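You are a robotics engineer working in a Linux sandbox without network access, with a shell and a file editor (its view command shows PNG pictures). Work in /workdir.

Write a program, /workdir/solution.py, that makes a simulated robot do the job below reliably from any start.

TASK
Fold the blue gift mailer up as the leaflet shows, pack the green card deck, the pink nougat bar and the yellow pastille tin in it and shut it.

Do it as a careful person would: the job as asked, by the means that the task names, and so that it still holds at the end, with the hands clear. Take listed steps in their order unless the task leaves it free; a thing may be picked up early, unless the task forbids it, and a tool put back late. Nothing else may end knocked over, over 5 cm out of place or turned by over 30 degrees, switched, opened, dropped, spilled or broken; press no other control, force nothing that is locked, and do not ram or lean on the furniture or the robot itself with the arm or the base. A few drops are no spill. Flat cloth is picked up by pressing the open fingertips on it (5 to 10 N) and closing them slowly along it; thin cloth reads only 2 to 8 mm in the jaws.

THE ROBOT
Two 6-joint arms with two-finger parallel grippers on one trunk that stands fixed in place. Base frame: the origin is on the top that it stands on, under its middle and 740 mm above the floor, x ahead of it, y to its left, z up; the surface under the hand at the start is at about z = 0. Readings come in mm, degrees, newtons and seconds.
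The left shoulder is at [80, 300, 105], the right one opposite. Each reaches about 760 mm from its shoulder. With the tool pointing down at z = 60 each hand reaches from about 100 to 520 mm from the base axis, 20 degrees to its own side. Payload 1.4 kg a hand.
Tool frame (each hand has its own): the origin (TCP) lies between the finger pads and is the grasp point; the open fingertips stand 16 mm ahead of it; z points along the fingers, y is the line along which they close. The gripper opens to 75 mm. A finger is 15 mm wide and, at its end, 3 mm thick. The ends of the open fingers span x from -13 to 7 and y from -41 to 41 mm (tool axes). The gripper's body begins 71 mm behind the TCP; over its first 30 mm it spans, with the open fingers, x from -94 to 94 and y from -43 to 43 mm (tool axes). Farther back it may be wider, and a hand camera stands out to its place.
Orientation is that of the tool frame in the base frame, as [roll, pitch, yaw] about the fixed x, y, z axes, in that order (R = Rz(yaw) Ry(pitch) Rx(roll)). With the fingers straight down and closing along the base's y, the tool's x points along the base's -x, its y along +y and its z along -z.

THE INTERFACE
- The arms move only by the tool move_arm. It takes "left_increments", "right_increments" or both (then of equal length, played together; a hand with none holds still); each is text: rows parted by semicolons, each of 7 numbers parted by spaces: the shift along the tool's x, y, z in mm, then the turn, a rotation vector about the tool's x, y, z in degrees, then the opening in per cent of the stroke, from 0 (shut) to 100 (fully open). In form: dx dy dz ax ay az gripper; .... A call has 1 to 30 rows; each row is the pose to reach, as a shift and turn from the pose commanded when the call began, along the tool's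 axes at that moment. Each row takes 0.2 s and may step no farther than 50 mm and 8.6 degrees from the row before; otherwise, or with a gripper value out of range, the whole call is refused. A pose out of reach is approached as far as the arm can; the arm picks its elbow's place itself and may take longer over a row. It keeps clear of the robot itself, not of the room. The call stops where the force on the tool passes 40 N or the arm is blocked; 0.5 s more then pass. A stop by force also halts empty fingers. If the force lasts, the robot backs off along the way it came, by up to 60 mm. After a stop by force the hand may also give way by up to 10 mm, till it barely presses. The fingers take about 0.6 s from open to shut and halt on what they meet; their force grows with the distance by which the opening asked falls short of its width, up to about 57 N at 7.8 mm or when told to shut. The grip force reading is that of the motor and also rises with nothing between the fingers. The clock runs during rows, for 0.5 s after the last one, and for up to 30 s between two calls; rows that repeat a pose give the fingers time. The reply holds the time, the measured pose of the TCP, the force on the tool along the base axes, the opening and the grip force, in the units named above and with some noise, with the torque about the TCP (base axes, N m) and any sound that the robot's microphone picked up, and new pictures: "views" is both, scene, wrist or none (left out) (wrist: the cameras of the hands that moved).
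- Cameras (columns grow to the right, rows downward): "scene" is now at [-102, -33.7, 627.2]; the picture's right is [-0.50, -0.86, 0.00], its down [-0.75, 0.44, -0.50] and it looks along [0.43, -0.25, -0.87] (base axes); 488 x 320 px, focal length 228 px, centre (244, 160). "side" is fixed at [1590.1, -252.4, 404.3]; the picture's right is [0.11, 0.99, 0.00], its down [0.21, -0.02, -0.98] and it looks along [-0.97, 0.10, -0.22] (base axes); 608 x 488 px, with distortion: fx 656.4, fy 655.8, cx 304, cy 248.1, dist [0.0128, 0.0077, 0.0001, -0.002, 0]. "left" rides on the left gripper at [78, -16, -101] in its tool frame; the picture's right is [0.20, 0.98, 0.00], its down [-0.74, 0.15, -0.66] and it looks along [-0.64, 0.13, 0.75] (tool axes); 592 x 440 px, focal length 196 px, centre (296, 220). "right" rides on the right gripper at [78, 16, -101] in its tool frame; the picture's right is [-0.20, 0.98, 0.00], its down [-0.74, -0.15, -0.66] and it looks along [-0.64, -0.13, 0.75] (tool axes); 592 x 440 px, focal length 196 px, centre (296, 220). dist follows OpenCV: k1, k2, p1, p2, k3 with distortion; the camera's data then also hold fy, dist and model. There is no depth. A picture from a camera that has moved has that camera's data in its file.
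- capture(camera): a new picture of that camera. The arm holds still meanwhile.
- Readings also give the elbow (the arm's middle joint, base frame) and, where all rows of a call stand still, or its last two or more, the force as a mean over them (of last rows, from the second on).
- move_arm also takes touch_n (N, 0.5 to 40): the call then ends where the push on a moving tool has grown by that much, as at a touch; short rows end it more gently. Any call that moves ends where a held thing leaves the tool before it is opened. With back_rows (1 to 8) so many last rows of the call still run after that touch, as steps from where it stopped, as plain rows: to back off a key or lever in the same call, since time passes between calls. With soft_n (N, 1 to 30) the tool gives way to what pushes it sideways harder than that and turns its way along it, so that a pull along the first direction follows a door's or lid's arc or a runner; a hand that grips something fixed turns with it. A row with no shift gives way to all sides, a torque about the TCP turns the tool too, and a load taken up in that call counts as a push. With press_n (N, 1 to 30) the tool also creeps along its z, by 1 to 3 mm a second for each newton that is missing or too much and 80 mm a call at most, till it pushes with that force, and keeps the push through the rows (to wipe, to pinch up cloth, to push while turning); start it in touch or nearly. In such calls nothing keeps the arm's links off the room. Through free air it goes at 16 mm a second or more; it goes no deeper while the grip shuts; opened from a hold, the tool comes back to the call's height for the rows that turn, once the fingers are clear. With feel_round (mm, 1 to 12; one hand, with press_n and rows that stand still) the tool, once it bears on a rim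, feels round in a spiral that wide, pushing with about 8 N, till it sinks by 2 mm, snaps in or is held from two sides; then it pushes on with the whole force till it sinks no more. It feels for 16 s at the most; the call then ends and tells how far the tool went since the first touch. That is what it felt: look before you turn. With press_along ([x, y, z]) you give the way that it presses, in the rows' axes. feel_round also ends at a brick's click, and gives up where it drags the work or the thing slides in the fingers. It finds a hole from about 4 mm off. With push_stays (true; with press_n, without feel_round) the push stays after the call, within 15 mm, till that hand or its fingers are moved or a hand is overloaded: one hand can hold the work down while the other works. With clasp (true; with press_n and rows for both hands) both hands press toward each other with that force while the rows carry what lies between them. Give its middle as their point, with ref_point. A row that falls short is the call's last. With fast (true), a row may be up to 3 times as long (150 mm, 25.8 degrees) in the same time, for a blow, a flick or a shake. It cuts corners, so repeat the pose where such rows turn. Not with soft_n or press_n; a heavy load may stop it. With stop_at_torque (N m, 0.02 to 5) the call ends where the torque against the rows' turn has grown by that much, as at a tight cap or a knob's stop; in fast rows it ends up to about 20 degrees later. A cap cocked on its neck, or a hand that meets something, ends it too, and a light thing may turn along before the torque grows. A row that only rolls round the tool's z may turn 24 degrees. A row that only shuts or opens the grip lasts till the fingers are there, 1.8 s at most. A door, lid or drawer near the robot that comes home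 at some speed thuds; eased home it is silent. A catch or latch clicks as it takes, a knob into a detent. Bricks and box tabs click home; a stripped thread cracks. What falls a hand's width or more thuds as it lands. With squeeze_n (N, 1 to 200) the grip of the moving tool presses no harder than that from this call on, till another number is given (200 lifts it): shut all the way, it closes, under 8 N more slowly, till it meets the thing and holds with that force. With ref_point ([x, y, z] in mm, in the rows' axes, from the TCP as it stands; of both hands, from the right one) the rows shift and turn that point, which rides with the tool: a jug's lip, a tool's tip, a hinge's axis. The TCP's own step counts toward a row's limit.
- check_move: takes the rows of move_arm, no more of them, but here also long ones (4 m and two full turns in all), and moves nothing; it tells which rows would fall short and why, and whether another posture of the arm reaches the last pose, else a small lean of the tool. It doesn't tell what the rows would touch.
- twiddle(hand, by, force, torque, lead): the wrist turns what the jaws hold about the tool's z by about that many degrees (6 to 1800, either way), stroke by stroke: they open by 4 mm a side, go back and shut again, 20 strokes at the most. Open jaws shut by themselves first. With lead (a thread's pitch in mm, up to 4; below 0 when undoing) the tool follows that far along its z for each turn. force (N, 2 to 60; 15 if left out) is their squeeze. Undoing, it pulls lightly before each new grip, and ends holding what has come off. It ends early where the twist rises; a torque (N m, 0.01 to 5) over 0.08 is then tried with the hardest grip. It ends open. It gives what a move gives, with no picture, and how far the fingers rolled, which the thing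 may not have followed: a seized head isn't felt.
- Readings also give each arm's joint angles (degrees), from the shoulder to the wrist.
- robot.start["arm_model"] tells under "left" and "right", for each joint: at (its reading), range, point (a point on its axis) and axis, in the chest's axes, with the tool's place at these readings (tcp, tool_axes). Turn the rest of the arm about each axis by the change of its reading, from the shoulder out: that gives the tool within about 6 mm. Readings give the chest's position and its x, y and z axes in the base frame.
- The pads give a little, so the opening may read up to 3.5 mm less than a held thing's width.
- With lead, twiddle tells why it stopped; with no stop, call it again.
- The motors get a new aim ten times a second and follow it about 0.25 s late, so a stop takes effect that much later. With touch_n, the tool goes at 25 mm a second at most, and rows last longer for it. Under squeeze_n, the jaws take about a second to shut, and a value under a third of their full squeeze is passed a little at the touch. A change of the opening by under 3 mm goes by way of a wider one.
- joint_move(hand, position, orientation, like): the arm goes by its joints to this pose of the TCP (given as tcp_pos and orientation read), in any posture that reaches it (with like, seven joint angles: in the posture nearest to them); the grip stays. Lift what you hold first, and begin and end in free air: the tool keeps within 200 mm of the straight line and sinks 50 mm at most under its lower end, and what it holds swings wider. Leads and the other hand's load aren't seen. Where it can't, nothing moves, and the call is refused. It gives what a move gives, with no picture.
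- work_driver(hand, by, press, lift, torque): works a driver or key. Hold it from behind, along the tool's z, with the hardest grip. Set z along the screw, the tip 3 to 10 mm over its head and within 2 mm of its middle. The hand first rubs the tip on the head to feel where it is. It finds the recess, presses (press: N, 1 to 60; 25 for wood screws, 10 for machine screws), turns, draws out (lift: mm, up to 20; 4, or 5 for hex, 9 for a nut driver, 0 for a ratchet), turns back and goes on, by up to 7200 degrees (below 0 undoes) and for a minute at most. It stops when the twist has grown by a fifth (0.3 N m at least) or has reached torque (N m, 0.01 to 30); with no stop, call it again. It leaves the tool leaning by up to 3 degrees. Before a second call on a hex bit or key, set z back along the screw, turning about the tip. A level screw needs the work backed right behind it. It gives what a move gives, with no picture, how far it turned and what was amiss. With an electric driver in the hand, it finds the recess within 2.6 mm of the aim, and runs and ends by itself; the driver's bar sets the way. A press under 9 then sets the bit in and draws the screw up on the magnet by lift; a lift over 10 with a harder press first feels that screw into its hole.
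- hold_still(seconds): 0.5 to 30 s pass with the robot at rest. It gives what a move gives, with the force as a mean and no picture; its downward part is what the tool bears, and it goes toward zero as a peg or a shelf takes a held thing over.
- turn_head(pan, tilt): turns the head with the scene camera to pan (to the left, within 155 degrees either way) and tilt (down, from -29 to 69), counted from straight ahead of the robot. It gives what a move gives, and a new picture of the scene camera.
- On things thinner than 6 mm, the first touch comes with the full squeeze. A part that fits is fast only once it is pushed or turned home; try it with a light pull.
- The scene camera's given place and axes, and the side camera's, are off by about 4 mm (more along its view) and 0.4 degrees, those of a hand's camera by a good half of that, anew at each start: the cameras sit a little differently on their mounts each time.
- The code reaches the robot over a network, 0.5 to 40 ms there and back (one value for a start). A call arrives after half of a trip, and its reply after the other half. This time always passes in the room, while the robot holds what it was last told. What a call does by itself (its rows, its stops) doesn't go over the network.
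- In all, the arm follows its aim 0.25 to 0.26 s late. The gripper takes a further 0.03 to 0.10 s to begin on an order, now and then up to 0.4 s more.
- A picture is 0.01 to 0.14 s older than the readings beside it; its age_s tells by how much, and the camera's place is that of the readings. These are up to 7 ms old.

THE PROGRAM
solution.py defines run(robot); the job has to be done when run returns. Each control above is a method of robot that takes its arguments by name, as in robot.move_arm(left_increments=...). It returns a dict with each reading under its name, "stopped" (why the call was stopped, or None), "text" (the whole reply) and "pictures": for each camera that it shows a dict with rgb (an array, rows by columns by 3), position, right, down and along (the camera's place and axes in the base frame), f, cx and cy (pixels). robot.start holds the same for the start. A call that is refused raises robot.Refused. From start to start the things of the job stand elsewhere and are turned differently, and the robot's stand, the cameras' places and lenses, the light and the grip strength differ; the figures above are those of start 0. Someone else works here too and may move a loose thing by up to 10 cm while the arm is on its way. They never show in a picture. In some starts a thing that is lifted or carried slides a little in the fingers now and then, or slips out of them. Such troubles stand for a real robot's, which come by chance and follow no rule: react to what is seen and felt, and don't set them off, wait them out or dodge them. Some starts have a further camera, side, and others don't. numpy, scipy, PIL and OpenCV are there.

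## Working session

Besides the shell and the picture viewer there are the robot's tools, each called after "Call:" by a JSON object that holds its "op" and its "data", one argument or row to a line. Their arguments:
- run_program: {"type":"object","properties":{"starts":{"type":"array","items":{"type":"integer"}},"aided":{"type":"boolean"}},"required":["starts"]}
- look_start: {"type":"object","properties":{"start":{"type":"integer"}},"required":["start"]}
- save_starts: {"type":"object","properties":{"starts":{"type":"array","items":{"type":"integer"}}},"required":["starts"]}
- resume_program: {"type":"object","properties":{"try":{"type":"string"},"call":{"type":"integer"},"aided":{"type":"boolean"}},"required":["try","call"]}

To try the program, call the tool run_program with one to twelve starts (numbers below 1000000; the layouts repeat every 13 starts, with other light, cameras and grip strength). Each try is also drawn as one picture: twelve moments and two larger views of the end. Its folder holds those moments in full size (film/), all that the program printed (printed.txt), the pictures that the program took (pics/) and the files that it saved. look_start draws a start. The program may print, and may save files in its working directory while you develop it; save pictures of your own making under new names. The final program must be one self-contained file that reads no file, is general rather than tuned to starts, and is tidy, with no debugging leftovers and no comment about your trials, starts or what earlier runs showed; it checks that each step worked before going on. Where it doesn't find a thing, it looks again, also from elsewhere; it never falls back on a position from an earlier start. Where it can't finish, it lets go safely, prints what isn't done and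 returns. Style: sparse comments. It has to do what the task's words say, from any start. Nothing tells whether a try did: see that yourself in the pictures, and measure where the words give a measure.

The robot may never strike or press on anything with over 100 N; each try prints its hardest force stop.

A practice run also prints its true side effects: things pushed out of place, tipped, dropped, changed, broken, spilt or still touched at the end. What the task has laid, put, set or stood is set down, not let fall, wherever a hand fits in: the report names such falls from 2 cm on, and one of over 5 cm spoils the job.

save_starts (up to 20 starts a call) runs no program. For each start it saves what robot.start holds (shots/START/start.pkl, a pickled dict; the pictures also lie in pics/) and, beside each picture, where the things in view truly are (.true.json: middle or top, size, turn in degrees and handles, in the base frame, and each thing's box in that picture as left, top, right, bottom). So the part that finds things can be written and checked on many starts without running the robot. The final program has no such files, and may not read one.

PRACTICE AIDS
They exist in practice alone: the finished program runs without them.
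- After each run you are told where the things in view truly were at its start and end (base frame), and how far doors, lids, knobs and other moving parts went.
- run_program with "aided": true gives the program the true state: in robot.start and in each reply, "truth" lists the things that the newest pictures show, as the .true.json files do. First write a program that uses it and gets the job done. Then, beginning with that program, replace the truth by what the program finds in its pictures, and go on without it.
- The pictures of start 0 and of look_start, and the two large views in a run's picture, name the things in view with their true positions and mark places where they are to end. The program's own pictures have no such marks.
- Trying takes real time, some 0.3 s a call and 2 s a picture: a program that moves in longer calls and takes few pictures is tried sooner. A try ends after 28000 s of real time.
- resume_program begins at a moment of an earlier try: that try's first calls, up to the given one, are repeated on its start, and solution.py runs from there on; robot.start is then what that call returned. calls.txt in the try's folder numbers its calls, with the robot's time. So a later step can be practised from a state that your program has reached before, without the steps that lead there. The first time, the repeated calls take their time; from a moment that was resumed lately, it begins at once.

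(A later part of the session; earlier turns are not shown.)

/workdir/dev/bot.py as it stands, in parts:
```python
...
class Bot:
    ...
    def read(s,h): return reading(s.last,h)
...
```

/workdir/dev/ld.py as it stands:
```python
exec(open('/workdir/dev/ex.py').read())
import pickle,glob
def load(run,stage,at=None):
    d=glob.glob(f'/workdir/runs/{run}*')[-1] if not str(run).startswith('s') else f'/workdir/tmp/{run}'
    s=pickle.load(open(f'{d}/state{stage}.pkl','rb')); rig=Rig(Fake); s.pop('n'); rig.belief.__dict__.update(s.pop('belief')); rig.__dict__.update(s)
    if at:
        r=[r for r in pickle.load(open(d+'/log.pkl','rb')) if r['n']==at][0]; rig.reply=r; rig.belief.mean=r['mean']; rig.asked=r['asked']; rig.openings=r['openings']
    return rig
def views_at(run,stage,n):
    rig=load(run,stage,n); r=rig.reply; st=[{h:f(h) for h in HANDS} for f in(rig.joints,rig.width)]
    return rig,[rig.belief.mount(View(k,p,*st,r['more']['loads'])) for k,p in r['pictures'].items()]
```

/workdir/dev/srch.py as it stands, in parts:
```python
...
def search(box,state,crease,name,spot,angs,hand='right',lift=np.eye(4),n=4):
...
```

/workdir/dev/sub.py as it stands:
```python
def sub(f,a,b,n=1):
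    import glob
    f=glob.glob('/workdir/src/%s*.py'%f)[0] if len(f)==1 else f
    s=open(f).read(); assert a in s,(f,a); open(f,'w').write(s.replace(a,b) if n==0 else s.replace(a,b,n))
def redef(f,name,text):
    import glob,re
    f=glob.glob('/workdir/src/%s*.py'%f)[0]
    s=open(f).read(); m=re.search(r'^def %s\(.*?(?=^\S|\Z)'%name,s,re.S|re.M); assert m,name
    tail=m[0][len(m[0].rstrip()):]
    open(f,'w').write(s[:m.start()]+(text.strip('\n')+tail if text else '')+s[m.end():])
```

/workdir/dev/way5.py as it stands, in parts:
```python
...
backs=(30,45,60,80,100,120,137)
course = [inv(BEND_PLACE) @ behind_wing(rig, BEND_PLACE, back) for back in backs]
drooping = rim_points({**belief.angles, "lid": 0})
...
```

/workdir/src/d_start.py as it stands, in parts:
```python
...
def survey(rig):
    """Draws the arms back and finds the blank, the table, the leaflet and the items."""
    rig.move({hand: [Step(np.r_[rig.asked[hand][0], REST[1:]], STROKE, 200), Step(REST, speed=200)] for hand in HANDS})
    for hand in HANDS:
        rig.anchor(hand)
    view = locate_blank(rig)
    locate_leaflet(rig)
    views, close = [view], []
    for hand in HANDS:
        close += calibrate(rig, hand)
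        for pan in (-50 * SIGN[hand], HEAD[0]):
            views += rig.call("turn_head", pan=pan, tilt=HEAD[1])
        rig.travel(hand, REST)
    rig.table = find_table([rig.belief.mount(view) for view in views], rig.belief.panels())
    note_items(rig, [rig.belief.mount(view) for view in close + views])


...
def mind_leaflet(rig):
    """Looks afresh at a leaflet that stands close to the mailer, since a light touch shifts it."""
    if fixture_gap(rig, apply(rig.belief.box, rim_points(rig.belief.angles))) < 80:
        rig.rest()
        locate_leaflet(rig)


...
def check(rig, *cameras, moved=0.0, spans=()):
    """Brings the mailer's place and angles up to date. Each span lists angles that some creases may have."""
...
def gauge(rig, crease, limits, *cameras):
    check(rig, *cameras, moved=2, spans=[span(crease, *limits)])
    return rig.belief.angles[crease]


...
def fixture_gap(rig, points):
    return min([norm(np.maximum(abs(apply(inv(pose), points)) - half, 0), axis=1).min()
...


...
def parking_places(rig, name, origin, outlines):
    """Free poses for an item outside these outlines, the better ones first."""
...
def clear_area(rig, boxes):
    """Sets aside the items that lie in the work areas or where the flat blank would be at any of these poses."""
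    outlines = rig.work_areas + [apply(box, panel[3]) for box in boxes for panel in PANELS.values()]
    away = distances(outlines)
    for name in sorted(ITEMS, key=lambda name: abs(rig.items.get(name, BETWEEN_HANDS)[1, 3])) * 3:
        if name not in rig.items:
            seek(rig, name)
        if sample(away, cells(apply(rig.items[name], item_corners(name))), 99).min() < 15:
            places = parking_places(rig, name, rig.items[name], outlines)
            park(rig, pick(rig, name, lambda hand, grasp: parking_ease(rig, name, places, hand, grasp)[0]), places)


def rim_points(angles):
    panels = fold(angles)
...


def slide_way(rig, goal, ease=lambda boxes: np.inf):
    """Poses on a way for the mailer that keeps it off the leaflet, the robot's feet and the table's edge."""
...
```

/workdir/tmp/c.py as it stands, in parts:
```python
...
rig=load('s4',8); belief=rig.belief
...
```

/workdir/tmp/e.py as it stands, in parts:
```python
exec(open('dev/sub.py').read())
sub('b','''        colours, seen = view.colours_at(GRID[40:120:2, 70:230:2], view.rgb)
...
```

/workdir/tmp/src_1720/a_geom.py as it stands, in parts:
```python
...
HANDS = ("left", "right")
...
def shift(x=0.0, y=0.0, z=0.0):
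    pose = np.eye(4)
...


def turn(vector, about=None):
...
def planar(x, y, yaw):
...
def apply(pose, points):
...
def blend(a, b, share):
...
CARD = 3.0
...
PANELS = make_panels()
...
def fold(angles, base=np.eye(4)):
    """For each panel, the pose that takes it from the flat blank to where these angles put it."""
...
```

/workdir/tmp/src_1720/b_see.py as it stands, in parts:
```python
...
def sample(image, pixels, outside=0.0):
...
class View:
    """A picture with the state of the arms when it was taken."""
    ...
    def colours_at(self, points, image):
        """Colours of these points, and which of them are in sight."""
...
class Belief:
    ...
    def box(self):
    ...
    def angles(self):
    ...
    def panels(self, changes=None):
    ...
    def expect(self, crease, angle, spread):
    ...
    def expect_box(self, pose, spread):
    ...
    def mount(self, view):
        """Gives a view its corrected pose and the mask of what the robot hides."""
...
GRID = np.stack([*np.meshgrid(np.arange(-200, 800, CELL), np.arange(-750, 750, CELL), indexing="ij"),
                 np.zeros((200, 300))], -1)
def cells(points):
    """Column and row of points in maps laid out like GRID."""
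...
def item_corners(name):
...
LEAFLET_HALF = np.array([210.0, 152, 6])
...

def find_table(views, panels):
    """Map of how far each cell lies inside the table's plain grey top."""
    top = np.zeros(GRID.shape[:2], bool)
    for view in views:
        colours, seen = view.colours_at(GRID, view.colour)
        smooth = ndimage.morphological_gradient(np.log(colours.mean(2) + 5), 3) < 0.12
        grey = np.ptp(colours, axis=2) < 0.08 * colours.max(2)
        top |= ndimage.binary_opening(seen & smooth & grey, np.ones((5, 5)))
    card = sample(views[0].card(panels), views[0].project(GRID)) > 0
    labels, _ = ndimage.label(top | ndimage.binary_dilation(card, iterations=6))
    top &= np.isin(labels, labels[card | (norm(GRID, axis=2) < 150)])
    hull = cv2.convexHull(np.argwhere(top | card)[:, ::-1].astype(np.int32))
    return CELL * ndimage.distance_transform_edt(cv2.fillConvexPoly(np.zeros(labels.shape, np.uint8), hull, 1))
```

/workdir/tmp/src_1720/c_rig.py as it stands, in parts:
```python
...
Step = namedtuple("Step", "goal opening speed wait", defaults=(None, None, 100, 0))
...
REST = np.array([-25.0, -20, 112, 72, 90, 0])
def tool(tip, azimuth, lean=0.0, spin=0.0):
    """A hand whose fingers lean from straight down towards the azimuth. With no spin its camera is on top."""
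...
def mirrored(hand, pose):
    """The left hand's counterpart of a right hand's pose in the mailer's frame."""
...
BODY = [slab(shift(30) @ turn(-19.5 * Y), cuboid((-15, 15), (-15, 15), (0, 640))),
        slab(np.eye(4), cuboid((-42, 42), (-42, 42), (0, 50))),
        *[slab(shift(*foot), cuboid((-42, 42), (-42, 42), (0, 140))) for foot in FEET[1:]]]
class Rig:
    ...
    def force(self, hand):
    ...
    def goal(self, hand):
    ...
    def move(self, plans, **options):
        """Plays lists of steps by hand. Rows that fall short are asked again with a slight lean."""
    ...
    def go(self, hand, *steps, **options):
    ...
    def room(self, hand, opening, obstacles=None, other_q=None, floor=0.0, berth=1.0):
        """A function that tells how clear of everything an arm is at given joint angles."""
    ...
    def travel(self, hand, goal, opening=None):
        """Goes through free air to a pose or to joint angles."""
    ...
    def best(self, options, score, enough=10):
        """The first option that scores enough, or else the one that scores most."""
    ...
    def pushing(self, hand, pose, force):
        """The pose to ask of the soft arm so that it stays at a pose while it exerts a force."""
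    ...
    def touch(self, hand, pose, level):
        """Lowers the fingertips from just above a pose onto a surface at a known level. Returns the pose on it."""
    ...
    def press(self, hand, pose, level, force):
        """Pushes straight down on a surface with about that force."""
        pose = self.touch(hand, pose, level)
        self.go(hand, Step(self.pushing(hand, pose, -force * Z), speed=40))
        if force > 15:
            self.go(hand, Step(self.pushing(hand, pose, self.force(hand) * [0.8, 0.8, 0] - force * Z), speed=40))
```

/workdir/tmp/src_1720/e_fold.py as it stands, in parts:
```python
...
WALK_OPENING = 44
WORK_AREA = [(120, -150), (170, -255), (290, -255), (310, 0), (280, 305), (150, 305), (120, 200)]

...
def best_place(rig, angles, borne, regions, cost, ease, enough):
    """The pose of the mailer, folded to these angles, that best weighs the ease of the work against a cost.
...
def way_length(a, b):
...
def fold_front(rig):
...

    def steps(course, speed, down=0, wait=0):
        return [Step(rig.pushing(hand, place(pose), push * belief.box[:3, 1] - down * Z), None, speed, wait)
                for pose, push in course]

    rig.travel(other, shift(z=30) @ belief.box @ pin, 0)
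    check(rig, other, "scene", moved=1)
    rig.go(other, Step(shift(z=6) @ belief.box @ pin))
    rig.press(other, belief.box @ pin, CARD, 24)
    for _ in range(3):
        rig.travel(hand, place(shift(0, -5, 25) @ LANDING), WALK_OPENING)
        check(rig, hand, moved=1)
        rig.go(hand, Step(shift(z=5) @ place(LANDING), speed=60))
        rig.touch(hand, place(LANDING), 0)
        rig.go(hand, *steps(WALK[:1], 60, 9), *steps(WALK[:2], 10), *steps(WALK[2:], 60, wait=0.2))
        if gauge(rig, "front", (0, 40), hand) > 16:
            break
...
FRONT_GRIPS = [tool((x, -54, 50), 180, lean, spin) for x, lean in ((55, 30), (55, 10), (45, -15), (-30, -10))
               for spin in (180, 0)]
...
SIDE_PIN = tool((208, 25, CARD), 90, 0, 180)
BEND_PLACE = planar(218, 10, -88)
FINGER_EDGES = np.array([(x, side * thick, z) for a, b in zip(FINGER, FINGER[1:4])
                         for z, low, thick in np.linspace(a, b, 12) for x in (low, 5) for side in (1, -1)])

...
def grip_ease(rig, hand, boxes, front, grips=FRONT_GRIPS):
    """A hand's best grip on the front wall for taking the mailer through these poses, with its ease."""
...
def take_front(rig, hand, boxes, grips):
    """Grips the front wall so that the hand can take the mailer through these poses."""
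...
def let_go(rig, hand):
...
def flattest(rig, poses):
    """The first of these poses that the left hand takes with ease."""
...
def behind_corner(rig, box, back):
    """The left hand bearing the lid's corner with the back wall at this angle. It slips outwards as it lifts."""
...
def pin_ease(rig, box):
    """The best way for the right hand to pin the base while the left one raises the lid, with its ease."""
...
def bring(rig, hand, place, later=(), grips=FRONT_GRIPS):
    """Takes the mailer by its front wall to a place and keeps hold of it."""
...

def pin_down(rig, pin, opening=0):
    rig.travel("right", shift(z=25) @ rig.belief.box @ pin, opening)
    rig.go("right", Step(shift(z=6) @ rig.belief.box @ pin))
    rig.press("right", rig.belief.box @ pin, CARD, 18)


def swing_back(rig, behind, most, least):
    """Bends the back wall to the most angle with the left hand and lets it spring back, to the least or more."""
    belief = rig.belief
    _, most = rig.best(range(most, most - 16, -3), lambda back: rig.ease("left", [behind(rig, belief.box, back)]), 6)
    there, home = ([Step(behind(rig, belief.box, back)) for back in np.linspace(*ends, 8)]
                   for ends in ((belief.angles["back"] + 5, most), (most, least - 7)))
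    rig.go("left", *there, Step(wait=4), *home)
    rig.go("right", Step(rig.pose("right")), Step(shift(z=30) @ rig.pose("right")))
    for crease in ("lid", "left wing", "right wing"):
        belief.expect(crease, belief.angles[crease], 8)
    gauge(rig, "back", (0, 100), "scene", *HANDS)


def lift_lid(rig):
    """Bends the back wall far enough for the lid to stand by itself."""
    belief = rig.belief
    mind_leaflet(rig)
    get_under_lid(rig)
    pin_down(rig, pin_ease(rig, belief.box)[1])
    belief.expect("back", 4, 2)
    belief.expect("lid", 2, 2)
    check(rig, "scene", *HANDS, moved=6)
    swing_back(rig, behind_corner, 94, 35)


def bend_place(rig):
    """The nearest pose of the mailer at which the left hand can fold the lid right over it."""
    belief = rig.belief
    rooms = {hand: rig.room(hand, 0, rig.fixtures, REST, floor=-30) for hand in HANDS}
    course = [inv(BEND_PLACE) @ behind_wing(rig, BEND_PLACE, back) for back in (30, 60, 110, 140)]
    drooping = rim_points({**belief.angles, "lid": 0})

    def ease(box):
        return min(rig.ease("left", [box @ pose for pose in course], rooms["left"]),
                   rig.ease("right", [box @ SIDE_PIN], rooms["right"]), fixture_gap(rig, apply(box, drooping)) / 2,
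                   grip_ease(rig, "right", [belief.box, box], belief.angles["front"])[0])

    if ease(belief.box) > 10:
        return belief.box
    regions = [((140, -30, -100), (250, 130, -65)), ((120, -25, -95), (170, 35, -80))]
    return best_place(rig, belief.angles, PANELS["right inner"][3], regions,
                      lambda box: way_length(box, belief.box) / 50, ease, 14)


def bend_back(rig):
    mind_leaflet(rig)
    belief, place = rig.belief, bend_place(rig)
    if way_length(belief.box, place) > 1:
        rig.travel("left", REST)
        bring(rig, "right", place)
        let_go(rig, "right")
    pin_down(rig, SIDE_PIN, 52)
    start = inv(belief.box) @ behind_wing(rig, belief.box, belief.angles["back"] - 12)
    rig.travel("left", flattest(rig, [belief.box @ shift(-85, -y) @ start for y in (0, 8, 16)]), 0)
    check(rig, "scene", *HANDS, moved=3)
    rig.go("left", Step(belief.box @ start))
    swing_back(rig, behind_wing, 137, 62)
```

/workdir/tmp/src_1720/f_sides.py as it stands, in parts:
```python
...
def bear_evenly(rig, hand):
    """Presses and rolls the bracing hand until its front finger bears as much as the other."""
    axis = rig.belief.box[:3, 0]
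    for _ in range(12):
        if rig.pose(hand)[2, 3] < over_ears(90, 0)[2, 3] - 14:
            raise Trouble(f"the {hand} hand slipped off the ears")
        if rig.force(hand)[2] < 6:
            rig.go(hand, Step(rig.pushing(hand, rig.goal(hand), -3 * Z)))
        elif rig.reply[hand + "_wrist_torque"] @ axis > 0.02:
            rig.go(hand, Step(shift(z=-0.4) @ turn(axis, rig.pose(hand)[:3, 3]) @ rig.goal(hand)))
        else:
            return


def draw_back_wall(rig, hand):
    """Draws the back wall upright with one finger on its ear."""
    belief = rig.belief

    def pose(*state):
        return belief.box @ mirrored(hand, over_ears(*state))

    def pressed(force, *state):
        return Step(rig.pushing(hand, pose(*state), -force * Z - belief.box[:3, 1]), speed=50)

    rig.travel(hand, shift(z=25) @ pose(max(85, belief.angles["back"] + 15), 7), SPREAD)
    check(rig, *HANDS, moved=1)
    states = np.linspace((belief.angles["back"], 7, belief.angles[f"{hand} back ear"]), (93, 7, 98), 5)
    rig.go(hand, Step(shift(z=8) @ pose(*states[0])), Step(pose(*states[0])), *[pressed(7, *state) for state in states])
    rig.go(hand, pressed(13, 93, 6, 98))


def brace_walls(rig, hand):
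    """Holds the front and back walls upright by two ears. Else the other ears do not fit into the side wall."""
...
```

```bash
cd /workdir && python - <<'E'
exec(open('dev/sub.py').read())
redef('e','behind_wing','''
def under_wing(lid, back, more):
    """The left hand bearing the lid close to the back wall, turned behind the wing but for so many degrees more."""
    skew = np.interp(back, (10, 20, 35, 60, 85, 110, 140), (42, 33, 15, 0, -8, -18, -28))
    pose = tool((72, 146 + back / 10, -1), 218 + more / 2, 90 - skew - more, -15) @ shift(-5)
    return mirrored("left", fold({"back": back, "lid": lid})["lid"] @ pose)


def behind_wing(rig, box, back):
    return flattest(rig, (box @ under_wing(rig.belief.angles["lid"], back, more) for more in range(0, 30, 3)))
''')
redef('e','bend_place','''
def bend_place(rig):
    """The nearest pose of the mailer at which the left hand can fold the lid right over it."""
    belief = rig.belief
    rooms = {hand: rig.room(hand, 0, rig.fixtures, REST, floor=-30) for hand in HANDS}
    drooping = rim_points({**belief.angles, "back": belief.angles["back"] - 2, "lid": 0})

    def bearing_ease(box, back):
        return rig.best((0, 9, 18, 27), lambda more: min(
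            18 - more / 3, rig.ease("left", [box @ under_wing(0, back, more)], rooms["left"])), 14)[0]

    def ease(box):
        least = min(rig.ease("right", [box @ SIDE_PIN], rooms["right"]), fixture_gap(rig, apply(box, drooping)) / 2)
        if least < 0:
            return least - 20
        return min(least, grip_ease(rig, "right", [belief.box, box], belief.angles["front"])[0],
                   *[bearing_ease(box, back) for back in (30, 60, 110, 137)])

    if ease(belief.box) > 10:
        return belief.box
    regions = [((140, -30, -100), (250, 130, -65)), ((180, 130, -105), (250, 240, -80))]
    return best_place(rig, belief.angles, PANELS["right inner"][3], regions,
                      lambda box: way_length(box, belief.box) / 50, ease, 14)
''')
redef('e','bend_back','''
def bend_back(rig):
    """Folds the lid right over the mailer, and once more if the back wall springs back too far."""
    belief = rig.belief
    mind_leaflet(rig)
    for _ in range(2):
        if way_length(belief.box, place := bend_place(rig)) > 1:
            rig.travel("left", REST)
            bring(rig, "right", place)
            let_go(rig, "right")
        pin_down(rig, SIDE_PIN, 22, 52)
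        start = inv(belief.box) @ behind_wing(rig, belief.box, belief.angles["back"] - 12)
        rig.travel("left", flattest(rig, [belief.box @ shift(-85, -y) @ start for y in (0, 8, 16)]), 0)
        check(rig, "scene", *HANDS, moved=3)
        rig.go("left", Step(belief.box @ start))
        if swing_back(rig, behind_wing, 137, 62) > 67:
            return
''')
sub('e','''def pin_down(rig, pin, opening=0):''','''def pin_down(rig, pin, force, opening=0):''')
sub('e','''rig.belief.box @ pin, CARD, 18)''','''rig.belief.box @ pin, CARD, force)''')
sub('e','''pin_ease(rig, belief.box)[1])''','''pin_ease(rig, belief.box)[1], 16)''')
sub('e','''    gauge(rig, "back", (0, 100), "scene", *HANDS)''','''    return gauge(rig, "back", (0, 100), "scene", *HANDS)''')
sub('c','''        pose = self.touch(hand, pose, level)
        self.go(hand, Step(self.pushing(hand, pose, -force * Z), speed=40))
        if force > 15:
            self.go(hand, Step(self.pushing(hand, pose, self.force(hand) * [0.8, 0.8, 0] - force * Z), speed=40))
''','''        pose, push = self.touch(hand, pose, level), -force * Z
        for _ in range(4 if force > 15 else 1):
            self.go(hand, Step(self.pushing(hand, pose, push), speed=40))
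            if norm(excess := self.force(hand) - force * Z) < 2.5:
                break
            push = push + 0.8 * excess
''')
sub('f','''    rig.go(hand, pressed(13, 93, 6, 98))
''','''    rig.go(hand, pressed(13, 93, 6, 98))
    lag = (rig.pose(hand) - pose(93, 6, 98))[:3, 3] @ belief.box[:3, 1]
    rig.go(hand, Step(shift(*-max(0, lag) * belief.box[:3, 1]) @ rig.goal(hand), speed=50))
''')
sub('f','''    for _ in range(12):
        if rig.pose(hand)[2, 3] < over''','''    for _ in range(18):
        if rig.pose(hand)[2, 3] < over''')
sub('f','''@ axis > 0.02:
            rig.go(hand, Step(shift(z=-0.4) @ turn(axis, rig''','''@ axis > 0.06:
            rig.go(hand, Step(shift(z=-0.25) @ turn(0.6 * axis, rig''')
sub('e','''WORK_AREA = [(120, -150), (170, -255), (290, -255), (310, 0), (280, 305), (150, 305), (120, 200)]''','''WORK_AREA = [(60, -150), (170, -255), (290, -255), (310, 0), (280, 305), (150, 305), (60, 200)]''')
E
for r in runs/086_start*; do awk '/^== 1/,/^== 2/' $r/out.txt | grep -A12 '> fold_front' | grep -o 'F\[[^]]*\]' | tr -s ' ' | awk '{gsub(/[F\[\]]/,""); if($3>13) printf "%s ",$3}'; echo -n '| '; done; echo
python - <<'E'
import json,glob
for s in range(13):
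    t=json.load(open(glob.glob(f'/workdir/shots/{s}/pics/*scene.true.json')[0]))
    t=t if isinstance(t,list) else t.get('things',t)
    print(s,[(x['name'].split()[-1],[round(v) for v in x['centre'][:2]]) for x in t if 'centre' in x and x['name'].split()[-1] in('tin','bar','deck')])
E
ls tmp/s4/state* tmp/s11/state* | tr '\n' ' '
```

```text
22 22 | 22 22 | 22 21 | 22 22 | | | 21 21 | 22 22 | 23 24 17 | 23 22 | 24 22 22 23 | 22 20 | 
0 [('deck', [375, -514]), ('bar', [83, -114]), ('tin', [129, 108])]
1 [('deck', [165, 418]), ('bar', [259, -103]), ('tin', [199, -248])]
2 [('deck', [327, 320]), ('bar', [215, -153]), ('tin', [241, -318])]
3 [('deck', [422, 190]), ('bar', [229, -412]), ('tin', [254, -214])]
4 [('deck', [243, 428]), ('bar', [67, -133]), ('tin', [231, -175])]
5 [('deck', [439, -570]), ('bar', [117, -105]), ('tin', [157, 43])]
6 [('deck', [321, 248]), ('bar', [253, -231]), ('tin', [183, -369])]
7 [('deck', [390, -536]), ('bar', [107, -98]), ('tin', [108, 66])]
8 [('deck', [295, -547]), ('bar', [98, -78]), ('tin', [191, 125])]
9 [('deck', [360, 268]), ('bar', [252, -257]), ('tin', [203, -416])]
10 [('deck', [292, 404]), ('bar', [246, -290]), ('tin', [66, -162])]
11 [('deck', [435, 529]), ('bar', [271, -62]), ('tin', [122, -116])]
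12 [('deck', [445, -538]), ('bar', [96, -104]), ('tin', [235, 76])]
tmp/s11/state1.pkl tmp/s11/state10.pkl tmp/s11/state11.pkl tmp/s11/state12.pkl tmp/s11/state13.pkl tmp/s11/state14.pkl tmp/s11/state15.pkl tmp/s11/state16.pkl tmp/s11/state17.pkl tmp/s11/state2.pkl tmp/s11/state3.pkl tmp/s11/state4.pkl tmp/s11/state5.pkl tmp/s11/state6.pkl tmp/s11/state7.pkl tmp/s11/state8.pkl tmp/s11/state9.pkl tmp/s4/state1.pkl tmp/s4/state10.pkl tmp/s4/state11.pkl tmp/s4/state12.pkl tmp/s4/state13.pkl tmp/s4/state14.pkl tmp/s4/state15.pkl tmp/s4/state16.pkl tmp/s4/state17.pkl tmp/s4/state2.pkl tmp/s4/state3.pkl tmp/s4/state4.pkl tmp/s4/state5.pkl tmp/s4/state6.pkl tmp/s4/state7.pkl tmp/s4/state8.pkl tmp/s4/state9.pkl 
```

```bash
cd /workdir && sed -i 's/rig.press(other, belief.box @ pin, CARD, 24)/rig.press(other, belief.box @ pin, CARD, 22)/' src/e_fold.py && (./batch "3 5 tries=2 moves=1" 4 11 > tmp/b.log 2>&1 &) ; awk '/^== 5/,/^== 6/' runs/086_start101/out.txt | grep -v '^ *fit' | cut -c1-150 | head -32; grep -h "near" runs/086_start101/out.txt | cut -c1-60 | tr -s ' ' | tr '\n' ';'
```

```text
== 5 fold the right ears in
> fold_ears right call 223 t506
 > fold_ear right back call 223 t506
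  near [ 204.   67.    0. -103.] 30s ease 2
  near [ 200.  102.    0. -109.] 0s ease 16
  m 224 t540 r d[1 1 1] F[0 0 1] o33.8 | 212 -38 2 -84 0
  > bring left [ 200.  102.    0. -109.] call 224 t540
   m 225 t545 l d[-1 -1  0] F[ 0  1 -1] o33.8 | 212 -38 2 -84 0
   m 227 t549 l d[ 1 -1  0] F[ 1 -1  1] o2.7 | 212 -38 2 -84 0
   m 228 t553 l d[2 0 0] F[-1 -1 -1] o2.7 | 196 103 3 -109 1
  m 231 t558 r d[-1  0  0] F[-1  0  1] o0.0 | 196 103 3 -109 1
  m 233 t565 r d[-1 -3 -2] F[-1 -2  1] o0.0 | 195 107 2 -107 0 B47 rbe160
  m 234 t567 r d[-1 -3 -2] F[-1 -1  0] o0.0 | 195 107 2 -107 0
  m 235 t569 r d[-1  0 -1] F[1 0 0] o0.0 | 195 107 2 -108 0 rbe92
  > gauge right back ear (0,110) right scene call 235 t569
  < gauge 92.4
 > fold_ear right front call 237 t569
  near [210.  39.   0. -88.] 6s ease 16
  m 238 t579 r d[1 1 0] F[-1  0 -1] o0.0 | 195 106 2 -108 0 B50
  > bring left [210.  39.   0. -88.] call 238 t579
   m 239 t581 l d[ 0  0 -1] F[-1  0 -2] o33.8 | 195 106 2 -108 0
   m 240 t583 l d[-1  1 -1] F[0 0 0] o33.8 | 195 106 2 -108 0
   m 242 t586 l d[ 0  0 -1] F[0 2 0] o2.7 | 196 106 2 -108 0
   m 243 t590 l d[ 1 -4  2] F[-1 -2  1] o2.7 | 206 34 3 -88 1 B52
  m 246 t594 r d[-1  2  0] F[1 1 2] o0.0 | 206 34 3 -88 1
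  m 248 t601 r d[ 2 -5 -1] F[ 1 -4  0] o0.0 | 209 38 2 -87 0 rfe160
  m 249 t601 r d[ 2 -5 -1] F[ 1 -2  0] o0.0 | 209 38 2 -87 0
  m 250 t603 r d[0 1 0] F[ 0  0 -2] o0.0 | 209 38 2 -87 0 rfe92
  > gauge right front ear (0,110) right scene call 250 t603
  < gauge 104.0
 m 253 t606 l d[ 0 -1 -1] F[ 0  1 -1] o33.8 | 209 38 2 -87 0
== done 5 call 253 t606 cpu41
near [210. 94. 0. -78.] 2s ease 18;near [ 287. 261. 0. -148.] 20s ease 19; near [211. 96. 0. -78.] 2s ease 18;near [180. 29. 0. -82.] 3s ease 14; near [225. -56. 0. -84.] 0s ease 17; near [215. -37. 0. -84.] 4s ease 16; near [ 204. 67. 0. -103.] 30s ease 2; near [ 200. 102. 0. -109.] 0s ease 16; near [210. 39. 0. -88.] 6s ease 16; near [ 212. 49. 0. -106.] 3s ease 25; near [256. 124. 0. -93.] 25s ease 15; near [248. -26. 0. -95.] 0s ease 33; near [251. -28. 0. -96.] 0s ease 17;near [244. -20. 0. -92.] 18s ease 27;
```

```bash
cd /workdir && python - <<'E'
exec(open('dev/sub.py').read())
sub('b','''def find_table(views, panels):
    """Map of how far each cell lies inside the table's plain grey top."""''','''def find_table(views, panels, borne):
    """Map of how far each cell lies inside the table's plain grey top, which also bears these points."""''')
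sub('b','''    hull = cv2.convexHull(np.argwhere(top | card)[:, ::-1].astype(np.int32))''','''    hull = cv2.convexHull(np.int32(cells([*GRID[top | card], *borne])))''')
sub('d','''    rig.table = find_table([rig.belief.mount(view) for view in views], rig.belief.panels())
''','''    stand = [apply(pose, [x, -LEAFLET_HALF[1], 60]) for pose, _ in rig.fixtures[len(BODY):] for x in (-180, 180)]
    rig.table = find_table([rig.belief.mount(view) for view in views], rig.belief.panels(), stand)
''')
sub('d','''        if sample(away, cells(apply(rig.items[name], item_corners(name))), 99).min() < 15:
            places = parking_places(rig, name, rig.items[name], outlines)
''','''        in_the_way = sample(away, cells(apply(rig.items[name], item_corners(name))), 99).min() < 15
        if in_the_way and (places := parking_places(rig, name, rig.items[name], outlines)):
''')
E
cat > dev/tab.py <<'E'
import sys,time
exec(open('/workdir/dev/ld.py').read())
ims=[]
for run in sys.argv[1:]:
    rig=load(run,1); d=glob.glob(f'/workdir/runs/{run}')[0]
    L=[r for r in pickle.load(open(d+'/log.pkl','rb')) if r['n']<=31]
    calls=[l for l in open(d+'/calls.txt')]
    ns=[int(l.split()[0].strip(':.')) for l in calls if 'turn_head' in l and int(l.split()[0].strip(':.'))<=31]
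    vs=[]
    for n in [ns[0]]+ns[-4:]:
        r=[r for r in L if r['n']==n][0]; rig.reply=r; st=[{h:f(h) for h in HANDS} for f in(rig.joints,rig.width)]
        vs+=[rig.belief.mount(View('scene',r['pictures']['scene'],*st,{}))]
    stand = [apply(pose, [x, -LEAFLET_HALF[1], 60]) for pose, _ in rig.fixtures[len(BODY):] for x in (-180, 180)]
    t=find_table(vs,rig.belief.panels(),stand)
    col=np.zeros((*GRID.shape[:2],3))
    for v in vs[::-1]:
        c,seen=v.colours_at(GRID,v.colour); col[seen]=c[seen]
    im=np.ascontiguousarray(np.clip(col,0,255).astype(np.uint8)[...,::-1])
    for m,c in((rig.table,(0,0,255)),(t,(0,255,0))): cv2.drawContours(im,cv2.findContours(np.uint8(m>0),cv2.RETR_LIST,cv2.CHAIN_APPROX_NONE)[0],-1,c,1)
    ims.append(im[::-1,::-1][50:]); pickle.dump(t,open(f'/workdir/tmp/table_{run}.pkl','wb'))
ims+=[ims[0]*0]*(-len(ims)%4)
cv2.imwrite('/workdir/tmp/a.png',np.vstack([np.hstack(ims[i:i+4]) for i in range(0,len(ims),4)]))
E
rm -f tmp/a.png; head -3 runs/086_start114/calls.txt | cut -c1-100; python dev/tab.py 086_start{114,101,90,91,92,93,94,95,102,106} 085_start{83,84}
```

```text
1 2.1 s move_arm
2 2.9 s joint_move
3 3.6 s joint_move
```

View /workdir/tmp/a.png

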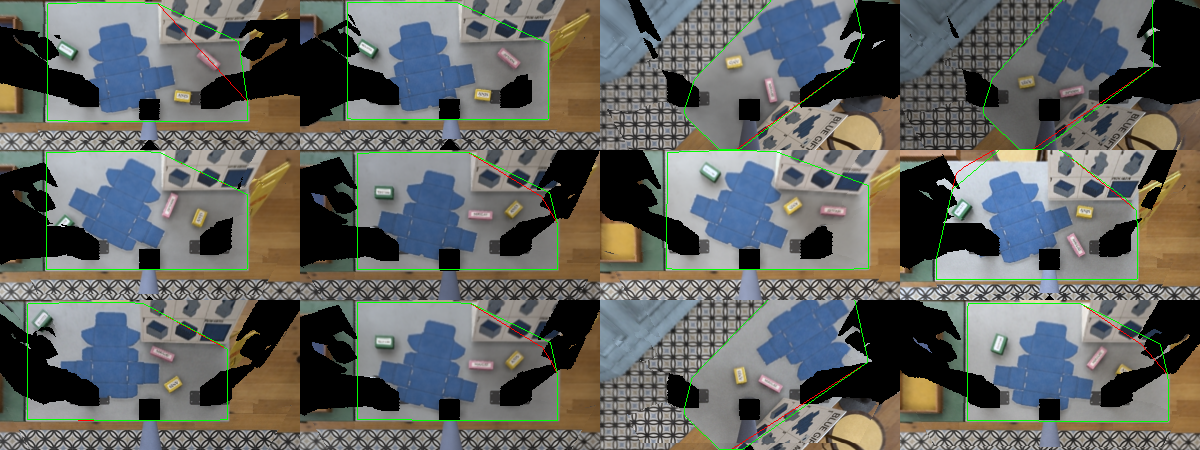

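```bash
cd /workdir && sleep 45; cat tmp/b.log | tail -5; for s in 4 11; do awk '/^== 3/,/^== 4/' tmp/s$s/out.txt | grep -v '^ *fit' | cut -c1-130 | tail -32; done
```

```text
 m 177 t310 l d[-12  -7   9] F[-6  4 20] o0.0 | 190 179 2 -91 0 B100 L-1 lw87
 !! 178 left  row 1 q [-34.7 -19.3 135.4  88.5  52.1 -90.4] gap 14 other 174
 m 178 t311 l d[-14  -8   9] F[-5  3 20] o0.0 | 190 179 2 -91 0 lw89
 !! 179 left  row 4 q [-34.8 -19.3 135.5  88.5  52.4 -90.8] gap 14 other 174
 m 179 t312 l d[-16  -9  10] F[-4  3 16] o0.0 | 190 180 2 -91 0 B94 L1
 !! 180 left  row 5 q [-35.1 -19.5 135.8  89.1  53.2 -90.1] gap 11 other 174
 m 180 t314 l d[-17  -7   7] F[ 0  3 10] o0.0 | 190 180 2 -91 0 B89 lw83
 m 181 t315 l d[-13  -7   7] F[-1  2  9] o0.0 | 191 181 2 -91 0 B85
 m 182 t317 r d[ 6 -4 -4] F[-1  0 -2] o66.7 | 182 176 5 -95 3 F79 B79 L3 lw77
 > measure_afresh (..) call 182 t317
   hits {'Rfin-front': 1, 'Rfin-right inner': 119, 'Lfin-left wing': 32, 'leaflet-right wing': 16, 'Lupper-left front ear': 66, 'R
 !! 186 stopp stopped in row 13 (left hand): force
 m 186 t320 l d[-56 -13  -9] F[-11   6  32] o0.0 | 178 175 8 -97 6 F81 B72 L1 lw48 rw3
 m 187 t323 r d[ 0 -5 12] F[2 2 0] o66.7 | 177 174 3 -98 1 F75 B52 rw-0
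 !! 189 stopp stopped in row 2 (left hand): force
 m 189 t325 l d[-59 -14  -8] F[-11   5  43] o0.0 | 178 174 2 -98 1
RETRY ['recover:73', 'withdraw:68', 'rest:303', 'travel:295'] a move ended early: stopped in row 2 (left hand): force box [181.6 1
> recover  call 189 t325
 !! 190 stopp stopped in row 1 (left hand): force
 m 190 t326 l d[0 0 0] F[-11   7  41] o0.0 | 178 174 3 -98 1
 m 191 t327 r d[5 1 1] F[ 2  0 -2] o75.0 | 178 173 3 -98 1
 > measure_afresh (..) call 191 t327
   hits {'Lupper-left front ear': 65, 'Lfin-left wing': 1, 'Rheel-right wing': 2}
 !! 195 stopp stopped in row 2 (left hand): force
 m 195 t328 l d[-60 -15  -7] F[-12   8  43] o0.0 | 178 173 3 -97 1
 m 196 t329 r d[ 5 -2  0] F[0 1 1] o75.0 | 178 173 4 -97 1 lo2
 !! 198 stopp stopped in row 2 (left hand): force
 m 198 t331 l d[-63 -16  -6] F[-12  10  48] o0.0 | 178 173 3 -97 1
RETRY ['recover:73', 'withdraw:68', 'rest:303', 'travel:295'] a move ended early: stopped in row 2 (left hand): force box [175.1 1
FAILED ['run:75'] Trouble('a move ended early: stopped in row 2 (left hand): force')
end t330.5 {'Lupper-left front ear': 59} box [175.1 174.8 -96.8] t1 F 72/75 B 52/52 lw 0/47
items ([-7.0, 489.7, 8.0], 179.9, 0) ([-14.3, -109.4, 8.0], -0.7, 0) ([242.2, -353.2, 8.1], -91.0, 0)
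== 3 fold the back wall up
m 137 t247 r d[-1  1  0] F[ 0  0 -1] o0.0 | 236 196 2 -88 0 F74 B45
m 138 t250 l d[-1 -1  0] F[ 2 -2  1] o0.0 | 236 196 2 -88 0
> locate_leaflet call 138 t250
near [233. 208.   0. -88.] 13s ease 12
> bring right [233. 208.   0. -88.] call 140 t252
 m 141 t256 r d[ 0 -2  0] F[1 2 0] o34.0 | 236 196 2 -88 0
 m 143 t259 r d[0 0 1] F[-1  1  1] o2.9 | 236 197 2 -88 0 F76
 m 144 t261 r d[-1  3  2] F[ 2 -1  0] o2.9 | 232 209 2 -88 1
  hits {'Rfin-front': 22}
m 147 t262 r d[0 1 0] F[ 3 -1  1] o34.0 | 232 209 2 -88 0
m 148 t267 r d[1 1 0] F[-1 -2  2] o52.0 | 232 209 2 -88 0
m 149 t267 r d[-1  0  1] F[-2  1  1] o52.0 | 232 209 2 -88 0
m 150 t268 r d[-2  0  3] F[2 0 6] o52.0 | 232 209 2 -88 0
m 151 t269 r d[-2  1  6] F[ 4 -2 13] o52.0 | 232 210 2 -88 0
m 152 t270 r d[-8  1  9] F[-3 -2 18] o52.0 | 232 210 2 -88 0
m 153 t270 r d[-1  9 10] F[ 3  2 22] o52.0 | 232 210 2 -88 0
m 154 t271 r d[-10   2  11] F[ 1 -3 22] o52.0 | 231 210 2 -88 0
m 155 t272 r d[-11  11  11] F[ 0  2 19] o52.0 | 231 210 2 -88 0
m 156 t275 l d[1 1 0] F[0 1 1] o0.0 | 231 209 2 -88 0
m 160 t276 l d[ 1  3 -2] F[0 4 0] o0.0 | 230 205 3 -88 1 B70 lw-81
m 161 t283 l d[ 5  4 -2] F[ 0  3 -1] o0.0 | 206 196 2 -80 0 B130 L10 lbe-2 lw-51 rbe-2 rt-2 ri2
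m 162 t289 l d[-1  0  1] F[-1  0  1] o0.0 | 199 195 2 -78 0 B71 L3 lbe-0 lw-20 rbe-0
m 163 t291 l d[1 0 0] F[0 0 1] o0.0 | 199 195 2 -78 0 B68
m 164 t292 r d[ 1  0 -1] F[-2  2  0] o52.0 | 199 195 2 -78 0 lw-19 rt-0
> gauge back (0,100) scene left right call 164 t292
< gauge 68.7
  hits {'Rfin-front': 4, 'Rfin-right inner': 45, 'Lfin-left wing': 22, 'Lheel-left wing': 1, 'Lhous-left wing': 1}
== done 3 call 167 t292 cpu25
== 4 fold the left ears in
```

```bash
cd /workdir && sed -n 194,224p src/a_geom.py; grep -n "^FINGER =" -A2 src/a_geom.py; awk '/^== 3/,/^== 4/' tmp/s4/out.txt | grep -v '^ *fit' | cut -c1-130 | sed -n 4,28p
```

```text
def make_panels():
    """name: parent, point on the crease, axis of the crease, outline in the flat blank."""
    def whole(half):
        return half + [(-x, y) for x, y in half[::-1]]

    ear = [(90, 57), (135, 56.5), (140, 61), (140, 108), (117, 124), (90, 124.5)]
    wing = [(82, 129), (95, 131), (108, 136), (120, 144.5), (133, 156), (146.5, 172), (146.5, 202.5), (82, 225)]
    tuck = [(79.5, 231.6), (79.5, 273), (77.5, 283), (72.5, 290.5), (65, 295.7), (56, 297.5)]
    panels = {"base": (None, (0, 0), X, whole([(93, -54), (93, 54)])),
              "front": ("base", (0, -54), -X, whole([(90, -127), (90, -54)])),
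              "back": ("base", (0, 54), X, whole([(90, 54), (90, 127)])),
              "lid": ("back", (0, 127), X, whole([(83, 127), (83, 231.6)])),
              "tuck": ("lid", (0, 231.6), X, whole(tuck))}
    for side, s in SIGN.items():
        for name, parent, outline in (
                ("front ear", "front", [(x, -y) for x, y in ear[::-1]]),
                ("back ear", "back", ear),
                ("wing", "lid", wing),
                ("outer", "base", [(93, -54), (166.4, -54), (166.4, 54), (93, 54)]),
                ("top", f"{side} outer", [(166.4, -51), (173, -51), (173, 51), (166.4, 51)]),
                ("inner", f"{side} top", [(173, -51), (243.5, -48), (243.5, 48), (173, 51)])):
            panels[f"{side} {name}"] = (parent, (s * outline[0][0], 0), -s * Y, [(s * x, y) for x, y in outline[::s]])
    return {name: (parent, np.array([*point, PIVOT]), axis, np.array([(x, y, PIVOT) for x, y in outline]))
            for name, (parent, point, axis, outline) in panels.items()}


PANELS = make_panels()
CREASES = list(PANELS)[1:]
ITEMS = {"green card deck": (88, 57, 16), "pink nougat bar": (115, 36, 16), "yellow pastille tin": (75, 50, 16)}


93:FINGER = [(0, -5, 1.5), (-16, -15, 3.5), (-27, -25, 5.5), (-56, -57, 16), (-70, -93, 21), (-80, -93, 21)]
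94-# Spheres on the right hand and wrist, and the bars that the robot keeps them off: upper arm, foot and mast.
95-HAND_BULK = np.array([(85, 17, -127, 22), (65, 14, -130, 15), (31, 8, -139, 18), (-45, 0, -170, 38), (-79, 20, -90, 30),
> locate_leaflet call 153 t275
near [206. 196.   0. -95.] 13s ease 12
> bring right [206. 196.   0. -95.] call 155 t277
 m 156 t282 r d[ 1 -2  0] F[-1 -3 -1] o34.0 | 222 174 2 -93 0
 m 158 t284 r d[0 0 0] F[ 2 -1  0] o2.8 | 223 174 2 -93 0 F76
 m 159 t286 r d[0 2 1] F[-1  1  1] o2.8 | 212 198 2 -95 0
  hits {'Rfin-front': 16}
m 162 t288 r d[ 0  1 -1] F[ 2  1 -2] o34.0 | 212 198 2 -95 0
m 163 t292 r d[1 2 1] F[ 1 -2 -2] o52.0 | 212 198 2 -95 0
m 164 t293 r d[0 0 1] F[-2  0 -2] o52.0 | 212 198 2 -95 0
m 165 t294 r d[-2  1  3] F[ 0  0 11] o52.0 | 212 198 2 -95 0
m 166 t295 r d[-5  8  9] F[ 2  2 21] o52.0 | 211 198 2 -95 0
m 167 t295 r d[-13   3   9] F[-1 -5 23] o51.9 | 210 198 2 -95 0
m 168 t297 r d[-8 18  9] F[ 0  2 20] o52.1 | 210 198 2 -95 0
m 169 t297 r d[-10  12  10] F[ 0  0 21] o52.0 | 210 198 2 -95 0
m 170 t299 l d[ 0  1 -1] F[2 2 1] o0.0 | 210 198 2 -95 0
m 174 t301 l d[ 13  30 -20] F[ 7 17  3] o0.0 | 206 175 2 -98 0 B28 lw3
m 175 t307 l d[ 2  2 -1] F[-2  4  8] o0.0 | 190 178 2 -92 0 B106 L5 lw69
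!! 176 stopp stopped in row 6 (left hand): force
m 176 t309 l d[-83  10 -25] F[-6  6 31] o0.0 | 190 178 2 -91 0 B103
RETRY ['bend_back:375', 'swing_back:318'] a move ended early: stopped in row 6 (left hand): force box [205.4 198.6 -94.6] t0 r[19.
> recover  call 176 t309
 !! 177 left  row 3 q [-34.5 -19.2 135.1  90.4  51.7 -88.7] gap 13 other 174
 m 177 t310 l d[-12  -7   9] F[-6  4 20] o0.0 | 190 179 2 -91 0 B100 L-1 lw87
 !! 178 left  row 1 q [-34.7 -19.3 135.4  88.5  52.1 -90.4] gap 14 other 174
```

```bash
cd /workdir && python - <<'E'
exec(open('dev/sub.py').read())
import re
old=open('tmp/src_1720/e_fold.py').read()
get=lambda n: re.search(r'^def %s\(.*?(?=^\S|\Z)'%n,old,re.S|re.M)[0]
redef('e','under_wing','')
redef('e','behind_wing',get('behind_wing'))
redef('e','bend_place',get('bend_place')+'''def bring_propped(rig, place):
    """Takes the mailer to a place while the left hand holds the drooping lid up, clear of the leaflet."""
    belief, start, back = rig.belief, rig.belief.box, rig.belief.angles["back"]
    lifts = np.linspace(back - 14, PROPPED, 4)
    hold = take_front(rig, "right", [blend(start, place, 0.5), place], FRONT_GRIPS)
    rig.travel("left", behind_corner(rig, belief.box, lifts[0]), 0)
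    rig.go("left", *[Step(behind_corner(rig, belief.box, lift)) for lift in lifts])
    belief.expect("back", PROPPED, 4)
    way = slide_way(rig, place, lambda boxes: rig.ease("right", [hold(box).goal for box in boxes]))[2::2]
    rig.move({"right": [*map(hold, way)], "left": [Step(behind_corner(rig, box, PROPPED)) for box in way]})
    belief.expect_box(place, 5)
    rig.go("left", *[Step(behind_corner(rig, place, lift)) for lift in lifts[::-1]])
    gauge(rig, "back", (20, 80), "scene", *HANDS)
''')
sub('e','''            rig.travel("left", REST)
            bring(rig, "right", place)
            let_go(rig, "right")
        pin_down''','''            rig.travel("left", REST)
            if fixture_gap(rig, apply(place, rim_points(belief.angles))) < 45:
                bring_propped(rig, place)
            else:
                bring(rig, "right", place)
            let_go(rig, "right")
        pin_down''')
sub('e','''BEND_PLACE = planar(218, 10, -88)
''','''BEND_PLACE = planar(218, 10, -88)
PROPPED = 62
''')
sub('c','''        for _ in range(4 if force > 15 else 1):
            self.go(hand, Step(self.pushing(hand, pose, push), speed=40))
            if norm(excess := self.force(hand) - force * Z) < 2.5:
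                break
            push = push + 0.8 * excess
''','''        self.go(hand, Step(self.pushing(hand, pose, push), speed=40))
        for gain in (np.ones(3), Z, Z) if force > 15 else ():
            if norm(excess := gain * (self.force(hand) - force * Z)) > 1.5:
                push = push + 0.8 * excess
                self.go(hand, Step(self.pushing(hand, pose, push), speed=40))
''')
E
./batch "3 5 tries=2 moves=1" 4 11 > tmp/b.log 2>&1; for s in 4 11; do awk '/^== 3/,/^== 4/' tmp/s$s/out.txt | grep -v '^ *fit' | cut -c1-170 | tail -n +5; grep -a "leaflet-\|RETRY\|FAILED" tmp/s$s/out.txt | grep -ao "leaflet-[a-zA-Z ]*': [0-9]*\|RETRY\|FAILED" | tr '\n' ' '; done
```

```text
near [168. 159.   0. -99.] 6s ease -5
> bring_propped [168. 159.   0. -99.] call 155 t277
 m 156 t281 r d[ 0 -1  0] F[-1 -3 -1] o34.0 | 222 174 2 -93 0
 m 158 t284 r d[0 0 0] F[-2 -2 -1] o2.1 | 223 174 2 -93 0
 m 159 t287 l d[-1  1  0] F[ 0 -1 -3] o0.0 | 223 174 2 -93 1
 m 160 t290 l d[2 0 0] F[-1  1 -1] o0.0 | 222 173 3 -93 0 F77 B66 L3
 m 161 t292 l d[3 1 0] F[-4  0 -1] o0.0 r d[4 0 0] F[ 2 -1 -2] o2.6 | 180 158 5 -101 2 F75 B68 lfe7
 m 162 t295 l d[ 1  1 -1] F[-1  1  0] o0.0 | 172 159 3 -99 1 B42 L-1 lfe0
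 > gauge back (20,80) scene left right call 162 t295
 < gauge 40.6
   hits {'Rfin-front': 21, 'Lfin-tuck': 4, 'Lupper-left front ear': 4}
m 166 t297 r d[0 1 0] F[-1 -1  2] o34.0 | 173 159 2 -99 0
m 167 t300 r d[ 0 -1  0] F[-1  0  1] o52.0 | 173 159 2 -99 0
m 168 t301 r d[ 0 -1  1] F[0 1 1] o52.0 | 173 159 2 -99 0
m 169 t302 r d[-2  1  3] F[0 0 6] o52.0 | 173 159 2 -99 0
m 170 t303 r d[-6  9  7] F[ 2 -2 22] o51.9 | 172 160 2 -99 0 F76
m 171 t304 r d[-9 14  8] F[-1  2 21] o52.0 | 172 160 2 -99 0
m 172 t307 l d[ 1  0 -1] F[-3 -2  1] o0.0 | 171 157 2 -99 0
m 176 t308 l d[ 1  1 -1] F[0 1 0] o0.0 | 164 145 2 -99 0 B51 lw-18
m 177 t315 l d[ 2 -3  2] F[-1  2  3] o0.0 | 157 148 2 -96 0 F90 B128 L3 lfe3 lw-7
!! 178 stopp stopped in row 23 (left hand): force
m 178 t320 l d[-55   8  -7] F[0 3 6] o0.0 | 156 149 2 -96 0 F95 B109 L2
RETRY ['bend_back:386', 'swing_back:316'] a move ended early: stopped in row 23 (left hand): force box [166.5 157.8 -98.6] t0 r[ 8.6  0.4 -0.6] F 76/95 B 41/109 lfe 0/4 l
> recover  call 178 t320
 m 179 t321 l d[-6  3  0] F[0 3 5] o0.0 | 156 149 2 -96 0 B112
 m 180 t323 r d[ 3 13  0] F[ 2 -1  0] o66.7 | 155 149 2 -95 0
 > measure_afresh (..) call 180 t323
 m 184 t326 l d[-6  1  2] F[-1  0  1] o0.0 | 182 165 2 -79 0 F96 B67 L-0
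 m 186 t330 r d[  0   7 -20] F[0 0 1] o66.7 | 182 165 2 -79 0
 > measure_afresh (..) call 187 t331
   hits {'Rfin-right inner': 58, 'Lfin-left wing': 29, 'Lheel-left wing': 2, 'Lhous-left wing': 3, 'Lupper-left front ear': 60, 'Lfin-lid': 4}
== done 3 call 190 t331 cpu25
== 4 fold the left ears in
RETRY RETRY RETRY FAILED near [159.  21.   0. -89.] 4s ease 14
> bring_propped [159.  21.   0. -89.] call 140 t252
 m 141 t256 r d[ 0 -2  0] F[1 2 0] o34.0 | 236 196 2 -88 0
 m 143 t259 r d[0 0 1] F[-1  1  1] o2.9 | 236 197 2 -88 0 F76
 m 144 t262 l d[ 0  1 -1] F[-1  1 -1] o0.0 | 236 198 2 -88 0
 m 145 t265 l d[1 1 0] F[0 0 0] o0.0 | 236 198 3 -88 1 B67 L2
 m 146 t268 l d[ 0  1 -1] F[0 0 1] o0.0 r d[1 2 1] F[-4  0  2] o2.8 | 158 23 3 -89 1
 m 147 t271 l d[-1  0 -1] F[-2 -1  0] o0.0 | 158 22 2 -89 1 B45 L-1
 > gauge back (20,80) scene left right call 147 t271
 < gauge 45.0
   hits {'Rfin-front': 8, 'Lfin-tuck': 3}
m 151 t273 r d[1 1 0] F[-2  0  3] o34.0 | 158 22 2 -89 0
m 152 t276 r d[2 1 0] F[ 1  0 -2] o52.0 | 158 22 2 -89 0
m 153 t277 r d[-1 -1  0] F[0 0 0] o52.0 | 158 22 2 -89 0
m 154 t278 r d[-1  0  1] F[ 0 -1  8] o52.0 | 158 22 2 -89 0
m 155 t279 r d[-2  0  4] F[ 4 -1 25] o52.0 | 158 22 2 -89 0
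m 156 t279 r d[-9  0  4] F[ 0  0 16] o52.0 | 158 22 2 -89 0
m 157 t280 r d[-12  -1   5] F[ 0 -1 19] o52.0 | 158 22 2 -89 0
m 158 t281 r d[-13  -1   5] F[-1  0 24] o52.0 | 158 22 2 -89 0
m 159 t281 r d[-12  -1   5] F[ 0 -1 20] o52.0 | 159 22 2 -89 0
m 160 t284 l d[ 0 -1  0] F[0 0 1] o0.0 | 159 22 2 -89 0
m 164 t286 l d[0 1 0] F[ 0 -1 -1] o0.0 | 159 22 2 -89 0
m 165 t292 l d[ 3 -2  2] F[1 2 0] o0.0 | 151 22 2 -87 0 B130 L4
m 166 t299 l d[ 1  0 -1] F[ 1  0 -1] o0.0 | 151 22 2 -87 0 B80 L0
m 167 t301 l d[ 0  0 -1] F[0 0 1] o0.0 | 151 22 2 -87 0 B67
m 168 t302 r d[ 1  0 -1] F[ 0  0 -1] o52.0 | 151 22 2 -87 0
> gauge back (0,100) scene left right call 168 t302
< gauge 68.3
  hits {'Rfin-front': 6, 'Rfin-right inner': 30, 'Lfin-lid': 4}
== done 3 call 171 t302 cpu16
== 4 fold the left ears in
```

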